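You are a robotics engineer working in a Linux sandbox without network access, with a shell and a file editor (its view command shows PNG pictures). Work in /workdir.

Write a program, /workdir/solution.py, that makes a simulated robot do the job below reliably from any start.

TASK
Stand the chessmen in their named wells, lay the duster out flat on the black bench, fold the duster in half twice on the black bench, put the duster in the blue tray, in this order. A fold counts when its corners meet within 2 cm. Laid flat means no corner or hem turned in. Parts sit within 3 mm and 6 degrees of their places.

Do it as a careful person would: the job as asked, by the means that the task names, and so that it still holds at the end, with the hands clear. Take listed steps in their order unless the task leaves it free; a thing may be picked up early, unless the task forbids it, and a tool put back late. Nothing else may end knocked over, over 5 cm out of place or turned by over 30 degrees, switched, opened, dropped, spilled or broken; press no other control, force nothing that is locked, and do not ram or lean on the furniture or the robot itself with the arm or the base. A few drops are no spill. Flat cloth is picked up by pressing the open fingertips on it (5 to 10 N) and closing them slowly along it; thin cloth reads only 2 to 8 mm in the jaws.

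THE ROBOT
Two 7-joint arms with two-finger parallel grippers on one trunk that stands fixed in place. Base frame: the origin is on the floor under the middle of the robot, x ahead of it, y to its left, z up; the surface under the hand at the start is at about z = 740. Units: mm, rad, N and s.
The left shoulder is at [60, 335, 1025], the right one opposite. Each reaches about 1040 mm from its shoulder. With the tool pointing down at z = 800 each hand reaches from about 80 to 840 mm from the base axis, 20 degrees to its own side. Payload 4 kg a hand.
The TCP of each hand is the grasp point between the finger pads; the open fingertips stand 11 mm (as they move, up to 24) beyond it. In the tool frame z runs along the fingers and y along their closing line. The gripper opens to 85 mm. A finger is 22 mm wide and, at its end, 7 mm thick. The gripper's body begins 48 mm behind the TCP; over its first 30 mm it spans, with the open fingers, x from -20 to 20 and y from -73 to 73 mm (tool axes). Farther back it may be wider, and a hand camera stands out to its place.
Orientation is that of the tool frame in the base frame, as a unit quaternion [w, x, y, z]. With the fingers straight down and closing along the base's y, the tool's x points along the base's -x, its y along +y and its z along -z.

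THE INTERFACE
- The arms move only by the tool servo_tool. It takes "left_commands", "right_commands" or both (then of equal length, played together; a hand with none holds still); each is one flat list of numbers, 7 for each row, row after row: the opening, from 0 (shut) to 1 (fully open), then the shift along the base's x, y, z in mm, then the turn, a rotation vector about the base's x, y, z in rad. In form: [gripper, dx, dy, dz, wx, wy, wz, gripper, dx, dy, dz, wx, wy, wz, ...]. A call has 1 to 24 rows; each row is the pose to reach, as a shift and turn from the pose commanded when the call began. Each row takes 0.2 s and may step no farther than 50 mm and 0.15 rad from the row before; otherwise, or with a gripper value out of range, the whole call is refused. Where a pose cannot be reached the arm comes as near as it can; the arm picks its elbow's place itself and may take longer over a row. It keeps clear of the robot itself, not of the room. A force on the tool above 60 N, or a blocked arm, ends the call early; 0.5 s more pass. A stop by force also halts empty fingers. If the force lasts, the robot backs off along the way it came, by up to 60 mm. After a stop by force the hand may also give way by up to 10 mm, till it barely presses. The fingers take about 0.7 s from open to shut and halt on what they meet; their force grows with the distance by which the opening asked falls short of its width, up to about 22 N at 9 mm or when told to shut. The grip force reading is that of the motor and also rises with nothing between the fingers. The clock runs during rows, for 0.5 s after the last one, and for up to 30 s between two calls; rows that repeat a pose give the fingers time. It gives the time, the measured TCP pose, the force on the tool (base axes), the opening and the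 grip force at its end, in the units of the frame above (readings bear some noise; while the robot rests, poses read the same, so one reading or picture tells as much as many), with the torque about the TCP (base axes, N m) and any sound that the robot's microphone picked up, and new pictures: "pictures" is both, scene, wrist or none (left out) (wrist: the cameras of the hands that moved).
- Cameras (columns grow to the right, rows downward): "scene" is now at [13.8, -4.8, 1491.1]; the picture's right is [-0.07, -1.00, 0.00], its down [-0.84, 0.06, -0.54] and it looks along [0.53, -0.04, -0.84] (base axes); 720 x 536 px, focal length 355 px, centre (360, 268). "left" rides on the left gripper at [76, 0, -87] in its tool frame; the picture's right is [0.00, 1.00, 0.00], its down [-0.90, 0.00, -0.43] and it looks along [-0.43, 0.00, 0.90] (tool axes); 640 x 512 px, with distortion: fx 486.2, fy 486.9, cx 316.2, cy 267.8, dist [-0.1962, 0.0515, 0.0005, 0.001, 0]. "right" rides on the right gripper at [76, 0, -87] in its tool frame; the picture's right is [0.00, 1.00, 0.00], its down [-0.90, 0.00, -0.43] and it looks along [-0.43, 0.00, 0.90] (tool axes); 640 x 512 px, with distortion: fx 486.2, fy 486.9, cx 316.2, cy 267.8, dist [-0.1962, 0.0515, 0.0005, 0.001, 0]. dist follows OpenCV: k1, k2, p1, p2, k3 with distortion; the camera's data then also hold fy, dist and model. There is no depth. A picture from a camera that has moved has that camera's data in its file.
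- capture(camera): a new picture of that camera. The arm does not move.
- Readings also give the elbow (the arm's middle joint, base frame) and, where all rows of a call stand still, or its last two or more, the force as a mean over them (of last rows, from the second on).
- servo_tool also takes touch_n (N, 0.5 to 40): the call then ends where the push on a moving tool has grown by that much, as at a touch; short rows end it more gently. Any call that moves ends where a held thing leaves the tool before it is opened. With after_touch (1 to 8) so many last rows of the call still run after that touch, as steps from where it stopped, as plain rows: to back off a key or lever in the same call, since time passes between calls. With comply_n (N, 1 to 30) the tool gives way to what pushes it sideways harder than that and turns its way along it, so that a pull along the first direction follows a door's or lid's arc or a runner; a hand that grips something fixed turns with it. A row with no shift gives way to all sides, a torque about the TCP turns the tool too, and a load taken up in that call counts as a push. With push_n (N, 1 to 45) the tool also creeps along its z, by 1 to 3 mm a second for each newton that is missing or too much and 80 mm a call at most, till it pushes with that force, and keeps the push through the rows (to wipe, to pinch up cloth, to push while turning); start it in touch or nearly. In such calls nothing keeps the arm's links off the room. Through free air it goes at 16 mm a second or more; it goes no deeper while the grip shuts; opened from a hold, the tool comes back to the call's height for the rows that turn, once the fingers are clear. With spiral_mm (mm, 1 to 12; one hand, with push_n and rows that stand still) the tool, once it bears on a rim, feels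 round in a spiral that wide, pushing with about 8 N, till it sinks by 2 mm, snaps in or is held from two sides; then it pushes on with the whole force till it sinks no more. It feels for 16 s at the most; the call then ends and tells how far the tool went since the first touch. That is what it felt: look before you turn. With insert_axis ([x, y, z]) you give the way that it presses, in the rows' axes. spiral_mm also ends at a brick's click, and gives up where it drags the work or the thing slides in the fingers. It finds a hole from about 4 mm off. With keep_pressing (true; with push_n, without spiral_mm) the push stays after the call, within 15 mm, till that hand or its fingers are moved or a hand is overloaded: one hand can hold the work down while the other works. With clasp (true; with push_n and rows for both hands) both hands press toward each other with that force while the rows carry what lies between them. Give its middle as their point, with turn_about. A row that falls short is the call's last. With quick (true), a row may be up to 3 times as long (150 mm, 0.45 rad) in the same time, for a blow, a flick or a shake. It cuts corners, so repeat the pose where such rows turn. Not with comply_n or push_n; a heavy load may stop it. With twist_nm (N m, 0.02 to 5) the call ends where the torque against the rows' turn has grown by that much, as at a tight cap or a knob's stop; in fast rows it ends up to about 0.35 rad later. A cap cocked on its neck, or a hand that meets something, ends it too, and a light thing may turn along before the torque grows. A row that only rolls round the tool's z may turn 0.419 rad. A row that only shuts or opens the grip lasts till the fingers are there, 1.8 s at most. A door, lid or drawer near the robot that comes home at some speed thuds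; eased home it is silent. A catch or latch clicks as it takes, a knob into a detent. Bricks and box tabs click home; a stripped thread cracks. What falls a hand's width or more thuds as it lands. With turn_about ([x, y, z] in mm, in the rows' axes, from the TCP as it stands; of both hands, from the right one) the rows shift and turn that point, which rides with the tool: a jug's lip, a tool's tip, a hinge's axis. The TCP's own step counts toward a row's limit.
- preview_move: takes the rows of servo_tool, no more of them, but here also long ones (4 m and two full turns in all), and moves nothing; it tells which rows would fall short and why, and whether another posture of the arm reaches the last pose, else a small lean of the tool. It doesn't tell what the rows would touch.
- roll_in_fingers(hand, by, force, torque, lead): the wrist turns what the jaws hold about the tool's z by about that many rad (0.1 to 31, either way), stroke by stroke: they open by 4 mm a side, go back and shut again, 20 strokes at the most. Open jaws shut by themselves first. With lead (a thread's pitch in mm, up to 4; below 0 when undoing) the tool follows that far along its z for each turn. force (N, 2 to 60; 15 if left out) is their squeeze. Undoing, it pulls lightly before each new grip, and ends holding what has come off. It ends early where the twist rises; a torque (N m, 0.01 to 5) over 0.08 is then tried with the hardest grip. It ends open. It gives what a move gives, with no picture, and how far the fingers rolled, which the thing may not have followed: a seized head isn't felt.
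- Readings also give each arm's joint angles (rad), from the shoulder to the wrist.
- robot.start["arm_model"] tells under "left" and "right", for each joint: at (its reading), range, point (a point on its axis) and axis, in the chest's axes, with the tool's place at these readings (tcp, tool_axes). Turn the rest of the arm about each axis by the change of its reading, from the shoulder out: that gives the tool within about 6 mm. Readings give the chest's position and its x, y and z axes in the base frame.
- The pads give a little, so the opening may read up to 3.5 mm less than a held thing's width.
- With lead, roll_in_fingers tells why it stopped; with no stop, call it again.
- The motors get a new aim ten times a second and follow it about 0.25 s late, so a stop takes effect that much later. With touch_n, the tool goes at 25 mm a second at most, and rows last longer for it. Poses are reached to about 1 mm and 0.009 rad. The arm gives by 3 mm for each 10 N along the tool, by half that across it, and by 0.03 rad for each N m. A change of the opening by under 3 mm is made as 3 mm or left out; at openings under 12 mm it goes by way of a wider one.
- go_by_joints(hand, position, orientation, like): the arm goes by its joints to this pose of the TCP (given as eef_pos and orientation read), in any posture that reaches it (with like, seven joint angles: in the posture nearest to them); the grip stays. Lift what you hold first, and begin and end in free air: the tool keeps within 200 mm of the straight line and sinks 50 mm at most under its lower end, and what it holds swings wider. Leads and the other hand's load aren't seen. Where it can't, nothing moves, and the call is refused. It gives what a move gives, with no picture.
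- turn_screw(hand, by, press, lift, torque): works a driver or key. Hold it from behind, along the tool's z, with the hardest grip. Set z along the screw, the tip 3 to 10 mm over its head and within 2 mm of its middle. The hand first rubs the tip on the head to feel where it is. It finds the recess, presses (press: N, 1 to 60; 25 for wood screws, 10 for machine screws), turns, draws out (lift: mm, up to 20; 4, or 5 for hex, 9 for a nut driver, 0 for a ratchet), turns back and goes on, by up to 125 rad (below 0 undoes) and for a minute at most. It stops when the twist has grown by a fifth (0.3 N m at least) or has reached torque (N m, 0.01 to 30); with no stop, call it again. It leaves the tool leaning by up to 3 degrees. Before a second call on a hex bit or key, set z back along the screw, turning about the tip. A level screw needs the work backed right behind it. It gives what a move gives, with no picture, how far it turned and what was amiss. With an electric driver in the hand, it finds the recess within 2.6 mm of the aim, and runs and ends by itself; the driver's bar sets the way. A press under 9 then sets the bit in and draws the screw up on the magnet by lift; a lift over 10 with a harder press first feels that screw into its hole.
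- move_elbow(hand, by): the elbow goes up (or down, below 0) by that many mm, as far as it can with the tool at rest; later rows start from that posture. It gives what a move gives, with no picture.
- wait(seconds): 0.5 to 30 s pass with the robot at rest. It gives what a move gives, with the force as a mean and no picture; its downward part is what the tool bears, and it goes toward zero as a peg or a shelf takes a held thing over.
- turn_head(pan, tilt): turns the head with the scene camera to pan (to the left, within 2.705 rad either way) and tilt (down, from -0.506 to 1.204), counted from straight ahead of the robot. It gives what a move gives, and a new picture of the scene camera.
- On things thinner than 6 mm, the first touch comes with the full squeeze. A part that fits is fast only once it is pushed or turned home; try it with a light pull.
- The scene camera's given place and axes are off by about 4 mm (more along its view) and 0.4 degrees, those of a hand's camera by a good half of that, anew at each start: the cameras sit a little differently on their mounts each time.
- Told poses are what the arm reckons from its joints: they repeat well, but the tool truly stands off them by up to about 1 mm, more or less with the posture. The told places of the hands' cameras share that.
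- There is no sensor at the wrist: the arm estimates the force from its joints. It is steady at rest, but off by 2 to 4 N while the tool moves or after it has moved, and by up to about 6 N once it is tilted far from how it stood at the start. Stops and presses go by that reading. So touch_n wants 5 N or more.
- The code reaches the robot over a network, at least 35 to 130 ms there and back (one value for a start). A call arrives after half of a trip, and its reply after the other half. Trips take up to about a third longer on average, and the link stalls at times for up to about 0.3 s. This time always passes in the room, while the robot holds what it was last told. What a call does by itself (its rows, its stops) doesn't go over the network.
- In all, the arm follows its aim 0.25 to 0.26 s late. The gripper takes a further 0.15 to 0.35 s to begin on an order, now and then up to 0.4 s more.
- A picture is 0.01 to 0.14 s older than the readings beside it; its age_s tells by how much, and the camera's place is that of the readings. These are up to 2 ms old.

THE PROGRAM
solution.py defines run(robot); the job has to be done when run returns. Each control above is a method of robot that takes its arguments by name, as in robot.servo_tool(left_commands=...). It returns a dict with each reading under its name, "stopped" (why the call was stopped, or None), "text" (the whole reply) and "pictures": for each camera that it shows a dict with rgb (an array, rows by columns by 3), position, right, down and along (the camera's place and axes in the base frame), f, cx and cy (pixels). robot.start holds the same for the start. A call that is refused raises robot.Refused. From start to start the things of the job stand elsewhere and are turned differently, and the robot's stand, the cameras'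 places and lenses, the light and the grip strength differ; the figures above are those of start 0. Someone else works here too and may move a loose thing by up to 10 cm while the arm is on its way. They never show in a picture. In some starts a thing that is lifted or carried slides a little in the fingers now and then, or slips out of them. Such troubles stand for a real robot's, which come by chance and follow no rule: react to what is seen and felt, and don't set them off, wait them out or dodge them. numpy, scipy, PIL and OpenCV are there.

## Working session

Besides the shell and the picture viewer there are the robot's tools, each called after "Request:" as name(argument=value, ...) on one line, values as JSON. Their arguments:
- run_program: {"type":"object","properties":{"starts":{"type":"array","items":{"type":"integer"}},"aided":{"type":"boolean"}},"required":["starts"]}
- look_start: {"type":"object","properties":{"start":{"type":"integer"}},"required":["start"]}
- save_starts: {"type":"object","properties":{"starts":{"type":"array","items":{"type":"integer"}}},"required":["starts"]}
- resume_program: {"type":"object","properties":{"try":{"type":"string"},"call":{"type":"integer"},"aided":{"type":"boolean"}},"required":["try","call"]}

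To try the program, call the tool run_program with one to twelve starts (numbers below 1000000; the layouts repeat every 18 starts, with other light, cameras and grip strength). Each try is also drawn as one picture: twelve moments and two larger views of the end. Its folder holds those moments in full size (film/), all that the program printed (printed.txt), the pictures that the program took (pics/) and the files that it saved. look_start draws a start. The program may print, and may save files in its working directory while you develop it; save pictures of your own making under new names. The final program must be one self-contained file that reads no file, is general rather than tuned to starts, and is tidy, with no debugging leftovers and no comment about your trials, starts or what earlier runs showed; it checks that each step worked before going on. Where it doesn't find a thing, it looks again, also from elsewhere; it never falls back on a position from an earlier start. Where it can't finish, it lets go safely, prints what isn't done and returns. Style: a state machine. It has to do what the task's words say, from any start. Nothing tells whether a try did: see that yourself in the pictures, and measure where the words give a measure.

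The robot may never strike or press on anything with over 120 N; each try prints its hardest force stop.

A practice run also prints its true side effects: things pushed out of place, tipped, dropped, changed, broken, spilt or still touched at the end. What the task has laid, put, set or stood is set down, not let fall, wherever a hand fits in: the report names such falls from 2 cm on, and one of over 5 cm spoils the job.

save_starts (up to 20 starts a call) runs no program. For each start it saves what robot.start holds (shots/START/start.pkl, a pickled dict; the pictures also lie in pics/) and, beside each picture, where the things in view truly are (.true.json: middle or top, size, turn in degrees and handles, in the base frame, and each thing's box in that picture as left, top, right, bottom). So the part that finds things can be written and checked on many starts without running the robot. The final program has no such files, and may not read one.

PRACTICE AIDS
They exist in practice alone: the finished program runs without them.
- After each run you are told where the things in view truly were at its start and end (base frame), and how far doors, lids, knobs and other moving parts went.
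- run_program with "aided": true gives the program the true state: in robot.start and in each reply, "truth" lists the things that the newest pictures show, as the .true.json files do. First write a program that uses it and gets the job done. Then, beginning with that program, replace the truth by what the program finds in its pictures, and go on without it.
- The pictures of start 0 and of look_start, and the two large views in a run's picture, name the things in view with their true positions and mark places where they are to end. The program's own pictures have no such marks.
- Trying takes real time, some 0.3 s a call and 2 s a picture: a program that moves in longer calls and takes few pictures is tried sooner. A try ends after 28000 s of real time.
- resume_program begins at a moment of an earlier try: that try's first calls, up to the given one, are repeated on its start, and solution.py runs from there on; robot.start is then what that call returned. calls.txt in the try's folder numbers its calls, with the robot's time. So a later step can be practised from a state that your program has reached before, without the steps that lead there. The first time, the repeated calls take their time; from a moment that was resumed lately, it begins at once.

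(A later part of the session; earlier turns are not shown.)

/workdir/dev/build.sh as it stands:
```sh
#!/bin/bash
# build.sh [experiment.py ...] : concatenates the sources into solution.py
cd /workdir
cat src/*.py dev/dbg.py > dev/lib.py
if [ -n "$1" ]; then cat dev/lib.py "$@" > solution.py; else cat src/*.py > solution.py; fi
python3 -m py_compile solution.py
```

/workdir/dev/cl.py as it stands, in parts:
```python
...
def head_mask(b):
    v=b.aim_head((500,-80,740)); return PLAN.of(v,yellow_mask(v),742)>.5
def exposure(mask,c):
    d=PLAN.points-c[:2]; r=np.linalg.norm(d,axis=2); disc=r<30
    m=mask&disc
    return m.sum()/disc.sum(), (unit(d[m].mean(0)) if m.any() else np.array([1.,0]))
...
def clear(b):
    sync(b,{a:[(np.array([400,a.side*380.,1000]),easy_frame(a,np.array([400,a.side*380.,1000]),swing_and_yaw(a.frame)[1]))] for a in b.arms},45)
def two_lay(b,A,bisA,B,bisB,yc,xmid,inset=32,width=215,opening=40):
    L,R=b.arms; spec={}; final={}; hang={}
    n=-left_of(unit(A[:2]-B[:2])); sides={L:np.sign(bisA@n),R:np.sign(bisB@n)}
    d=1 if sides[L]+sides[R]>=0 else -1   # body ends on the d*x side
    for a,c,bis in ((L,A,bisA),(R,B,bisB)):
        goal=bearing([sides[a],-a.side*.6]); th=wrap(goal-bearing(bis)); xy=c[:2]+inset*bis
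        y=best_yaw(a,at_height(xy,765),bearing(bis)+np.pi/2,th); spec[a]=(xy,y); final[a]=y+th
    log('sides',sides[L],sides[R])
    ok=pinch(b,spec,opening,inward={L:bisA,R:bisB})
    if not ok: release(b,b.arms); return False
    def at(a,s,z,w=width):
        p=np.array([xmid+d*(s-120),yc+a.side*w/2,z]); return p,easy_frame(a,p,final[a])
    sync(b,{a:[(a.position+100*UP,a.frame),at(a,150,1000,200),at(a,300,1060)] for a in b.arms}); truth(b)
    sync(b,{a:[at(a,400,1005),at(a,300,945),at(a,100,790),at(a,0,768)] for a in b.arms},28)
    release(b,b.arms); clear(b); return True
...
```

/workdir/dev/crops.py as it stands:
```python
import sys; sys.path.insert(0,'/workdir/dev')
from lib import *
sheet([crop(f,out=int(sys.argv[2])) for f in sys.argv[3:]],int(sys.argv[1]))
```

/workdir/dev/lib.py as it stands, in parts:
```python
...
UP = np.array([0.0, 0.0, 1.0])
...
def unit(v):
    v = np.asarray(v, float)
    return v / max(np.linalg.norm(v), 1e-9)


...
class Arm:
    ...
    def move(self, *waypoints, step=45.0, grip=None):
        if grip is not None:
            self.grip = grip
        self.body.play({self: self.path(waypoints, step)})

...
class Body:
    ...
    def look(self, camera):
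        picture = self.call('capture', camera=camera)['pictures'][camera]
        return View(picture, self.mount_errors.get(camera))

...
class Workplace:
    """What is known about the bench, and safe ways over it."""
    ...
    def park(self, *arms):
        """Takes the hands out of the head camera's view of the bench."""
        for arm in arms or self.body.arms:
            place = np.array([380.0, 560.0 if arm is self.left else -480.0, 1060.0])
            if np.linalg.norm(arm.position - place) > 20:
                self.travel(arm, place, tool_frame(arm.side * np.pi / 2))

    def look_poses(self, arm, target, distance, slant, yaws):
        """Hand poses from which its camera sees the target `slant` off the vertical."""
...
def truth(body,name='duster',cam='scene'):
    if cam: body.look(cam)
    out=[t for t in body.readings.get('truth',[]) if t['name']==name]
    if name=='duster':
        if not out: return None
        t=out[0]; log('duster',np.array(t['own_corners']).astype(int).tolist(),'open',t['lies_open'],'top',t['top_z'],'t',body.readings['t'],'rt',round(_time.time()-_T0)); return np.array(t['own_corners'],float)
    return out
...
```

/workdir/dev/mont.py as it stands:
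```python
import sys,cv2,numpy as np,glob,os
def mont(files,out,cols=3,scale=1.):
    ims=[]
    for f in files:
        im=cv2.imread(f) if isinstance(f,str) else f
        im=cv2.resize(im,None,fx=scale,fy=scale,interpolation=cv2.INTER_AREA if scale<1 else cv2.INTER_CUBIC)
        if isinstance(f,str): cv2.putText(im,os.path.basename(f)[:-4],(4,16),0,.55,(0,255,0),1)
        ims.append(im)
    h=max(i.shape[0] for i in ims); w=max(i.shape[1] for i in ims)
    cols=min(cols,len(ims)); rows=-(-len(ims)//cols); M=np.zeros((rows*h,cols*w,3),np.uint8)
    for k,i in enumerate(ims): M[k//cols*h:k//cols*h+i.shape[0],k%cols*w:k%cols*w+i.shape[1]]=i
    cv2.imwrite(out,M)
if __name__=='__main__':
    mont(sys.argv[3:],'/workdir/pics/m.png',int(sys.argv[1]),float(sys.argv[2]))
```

View /workdir/pics/m.png

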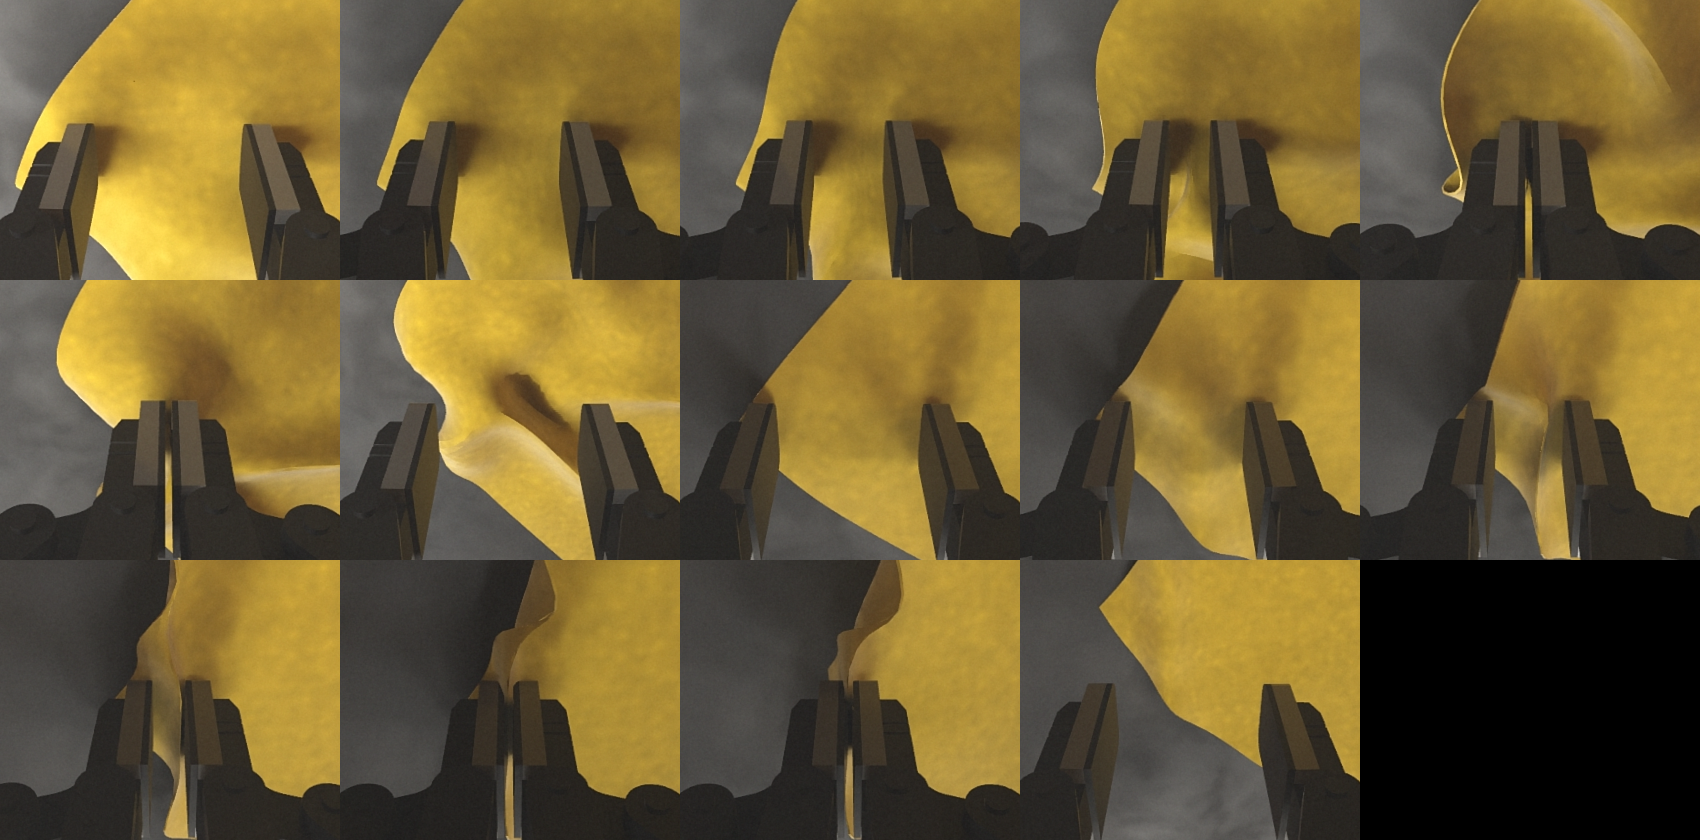

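```bash
cd /workdir && sed -i 's/ok=pinch(b,spec,opening,inward={L:bisA,R:bisB})/ok=pinch(b,spec,opening,inward={L:bisA*.5,R:bisB*.5})/; s/inset=32,width=215,opening=40/inset=29,width=215,opening=38/' dev/cl.py && cat > dev/e.py <<'E'
def run(robot):
    job=Workplace(robot); b=job.body; L,R=b.arms
    clear(b)
    m=head_mask(b); C=truth(b,cam=None)
    bis=[exposure(m,c)[1] for c in C]; bis[0]=unit([.92,.38])
    two_lay(b,C[3],bis[3],C[0],bis[0],-130,480)
    m=head_mask(b); C=truth(b,cam=None)
E
dev/build.sh dev/cl.py dev/e.py
```

```text
(no output)
```

Request:
resume_program(try="013_start7", call=53, aided=true)

```text
start 7: the program ran to its end; ended at 161 s after 15 calls; force stops 0; side effects: none; picture: runs/018_start7/film.png
truly, at the start (base frame, mm): cream show stand middle [552.0, 364.0, 752.0], turned -156.0 degrees; red bishop middle [311.0, 402.0, 771.0], turned 77.0 degrees; red queen middle [526.0, 179.0, 779.0], turned 151.0 degrees; red king middle [375.0, 319.0, 786.0], turned 57.0 degrees; red bishop middle [324.0, 131.0, 771.0], turned 97.0 degrees; red rook middle [376.0, 421.0, 766.0], turned 127.0 degrees; red knight middle [421.0, 92.0, 769.0], turned 98.0 degrees; red knight middle [590.0, 197.0, 769.0], turned 94.0 degrees; red rook middle [385.0, 155.0, 766.0], turned 93.0 degrees; duster middle [537.0, -66.0, 763.0], its own corners [[577.0, -82.0, 747.0], [545.0, -154.0, 741.0], [491.0, -85.0, 741.0], [558.0, 34.0, 741.0]], 19% lying open; black bench top [660.0, -70.0, 740.0], turned -90.0 degrees; tray top [490.0, -430.0, 744.0], turned -90.0 degrees; leaflet middle [839.0, 207.0, 873.0], turned -76.0 degrees
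truly, at the end (base frame, mm): cream show stand middle [552.0, 364.0, 752.0], turned -156.0 degrees; red bishop middle [311.0, 402.0, 771.0], turned 77.0 degrees; red queen middle [526.0, 179.0, 779.0], turned 151.0 degrees; red king middle [375.0, 319.0, 786.0], turned 57.0 degrees; red bishop middle [324.0, 131.0, 771.0], turned 97.0 degrees; red rook middle [376.0, 421.0, 766.0], turned 127.0 degrees; red knight middle [421.0, 92.0, 769.0], turned 98.0 degrees; red knight middle [590.0, 197.0, 769.0], turned 94.0 degrees; red rook middle [385.0, 155.0, 766.0], turned 93.0 degrees; duster middle [446.0, -119.0, 743.0], its own corners [[347.0, -266.0, 741.0], [546.0, -227.0, 741.0], [575.0, 26.0, 752.0], [380.0, -4.0, 745.0]], 77% lying open; black bench top [660.0, -70.0, 740.0], turned -90.0 degrees; tray top [490.0, -430.0, 744.0], turned -90.0 degrees; blue tray middle [490.0, -430.0, 751.0], turned -90.0 degrees
duster [[500, -240, 741], [373, -248, 754], [385, -9, 741], [635, -20, 741]] open 0.71 top 772.0 t 132.1 rt 6
sides -1.0 1.0
press l z763.7 F7.2 | press r z764.0 F7.2 | shut l o2.4 g4 t2.2 | shut r o3.7 g4 t2.2 | up l o2.4 g4 | up r o1.7 g21 
duster [[645, -226, 1009], [650, -260, 823], [674, 9, 795], [674, -26, 1027]] open 0.15 top 1056.0 t 148.3 rt 36
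rel [0.3, -0.3, 0.0] [0.2, -0.1, -1.2] None
duster [[347, -266, 741], [546, -227, 741], [575, 26, 752], [380, -4, 745]] open 0.77 top 759.0 t 161.3 rt 63
```

```bash
cd /workdir && python3 dev/crops.py 3 500 runs/018_start7/pics/*scene.png; tail -1 runs/018_start7/calls.txt
```

```text
68 161.3 s turn_head
```

View /workdir/pics/m.png

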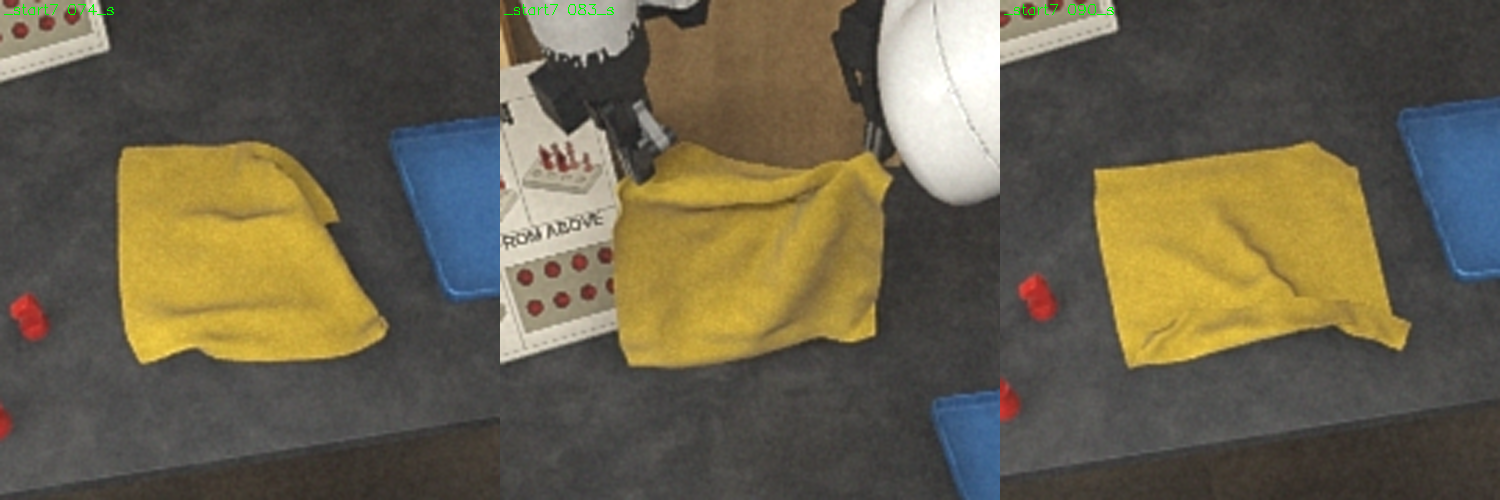

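```bash
cd /workdir && cat > dev/e.py <<'E'
def run(robot):
    job=Workplace(robot); b=job.body; L,R=b.arms
    C=truth(b); R.grip=85; job.park(L)
    for tgt,dist,sl,yaws in ((C.mean(0),400,.2,[1.57]),(C[1],170,1.0,[1.2,0.8]),(C[1],170,1.0,[2.6,3.0]),(C[0],170,1.0,[1.57,1.2]),(C[3],170,.8,[2.0,1.6]),(C[2],170,.8,[1.0])):
        p=job.look_poses(R,tgt,dist,sl,yaws)
        if p: R.move((R.position+40*UP,None),p[0][1:]); b.look('right')
    clear(b)
E
dev/build.sh dev/cl.py dev/e.py
```

```text
(no output)
```

Request:
resume_program(try="018_start7", call=68, aided=true)

```text
start 7: the program ran to its end; ended at 186 s after 15 calls; force stops 0; side effects: none; picture: runs/019_start7/film.png
truly, at the start (base frame, mm): cream show stand middle [552.0, 364.0, 752.0], turned -156.0 degrees; red bishop middle [311.0, 402.0, 771.0], turned 77.0 degrees; red queen middle [526.0, 179.0, 779.0], turned 151.0 degrees; red king middle [375.0, 319.0, 786.0], turned 57.0 degrees; red bishop middle [324.0, 131.0, 771.0], turned 97.0 degrees; red rook middle [376.0, 421.0, 766.0], turned 127.0 degrees; red knight middle [421.0, 92.0, 769.0], turned 98.0 degrees; red knight middle [590.0, 197.0, 769.0], turned 94.0 degrees; red rook middle [385.0, 155.0, 766.0], turned 93.0 degrees; duster middle [537.0, -66.0, 763.0], its own corners [[577.0, -82.0, 747.0], [545.0, -154.0, 741.0], [491.0, -85.0, 741.0], [558.0, 34.0, 741.0]], 19% lying open; black bench top [660.0, -70.0, 740.0], turned -90.0 degrees; tray top [490.0, -430.0, 744.0], turned -90.0 degrees; leaflet middle [839.0, 207.0, 873.0], turned -76.0 degrees
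truly, at the end (base frame, mm): cream show stand middle [552.0, 364.0, 752.0], turned -156.0 degrees; red bishop middle [311.0, 402.0, 771.0], turned 77.0 degrees; red queen middle [526.0, 179.0, 779.0], turned 151.0 degrees; red king middle [375.0, 319.0, 786.0], turned 57.0 degrees; red bishop middle [324.0, 131.0, 771.0], turned 97.0 degrees; red rook middle [376.0, 421.0, 766.0], turned 127.0 degrees; red knight middle [421.0, 92.0, 769.0], turned 98.0 degrees; red knight middle [590.0, 197.0, 769.0], turned 94.0 degrees; red rook middle [385.0, 155.0, 766.0], turned 93.0 degrees; duster middle [446.0, -119.0, 743.0], its own corners [[347.0, -266.0, 741.0], [546.0, -227.0, 741.0], [575.0, 26.0, 752.0], [380.0, -4.0, 745.0]], 77% lying open; black bench top [660.0, -70.0, 740.0], turned -90.0 degrees; tray top [490.0, -430.0, 744.0], turned -90.0 degrees; blue tray middle [490.0, -430.0, 751.0], turned -90.0 degrees
duster [[347, -266, 741], [546, -227, 741], [575, 26, 752], [380, -4, 745]] open 0.77 top 759.0 t 161.3 rt 55
```

```bash
cd /workdir && python3 dev/mont.py 3 0.85 runs/019_start7/pics/*right.png
```

```text
(no output)
```

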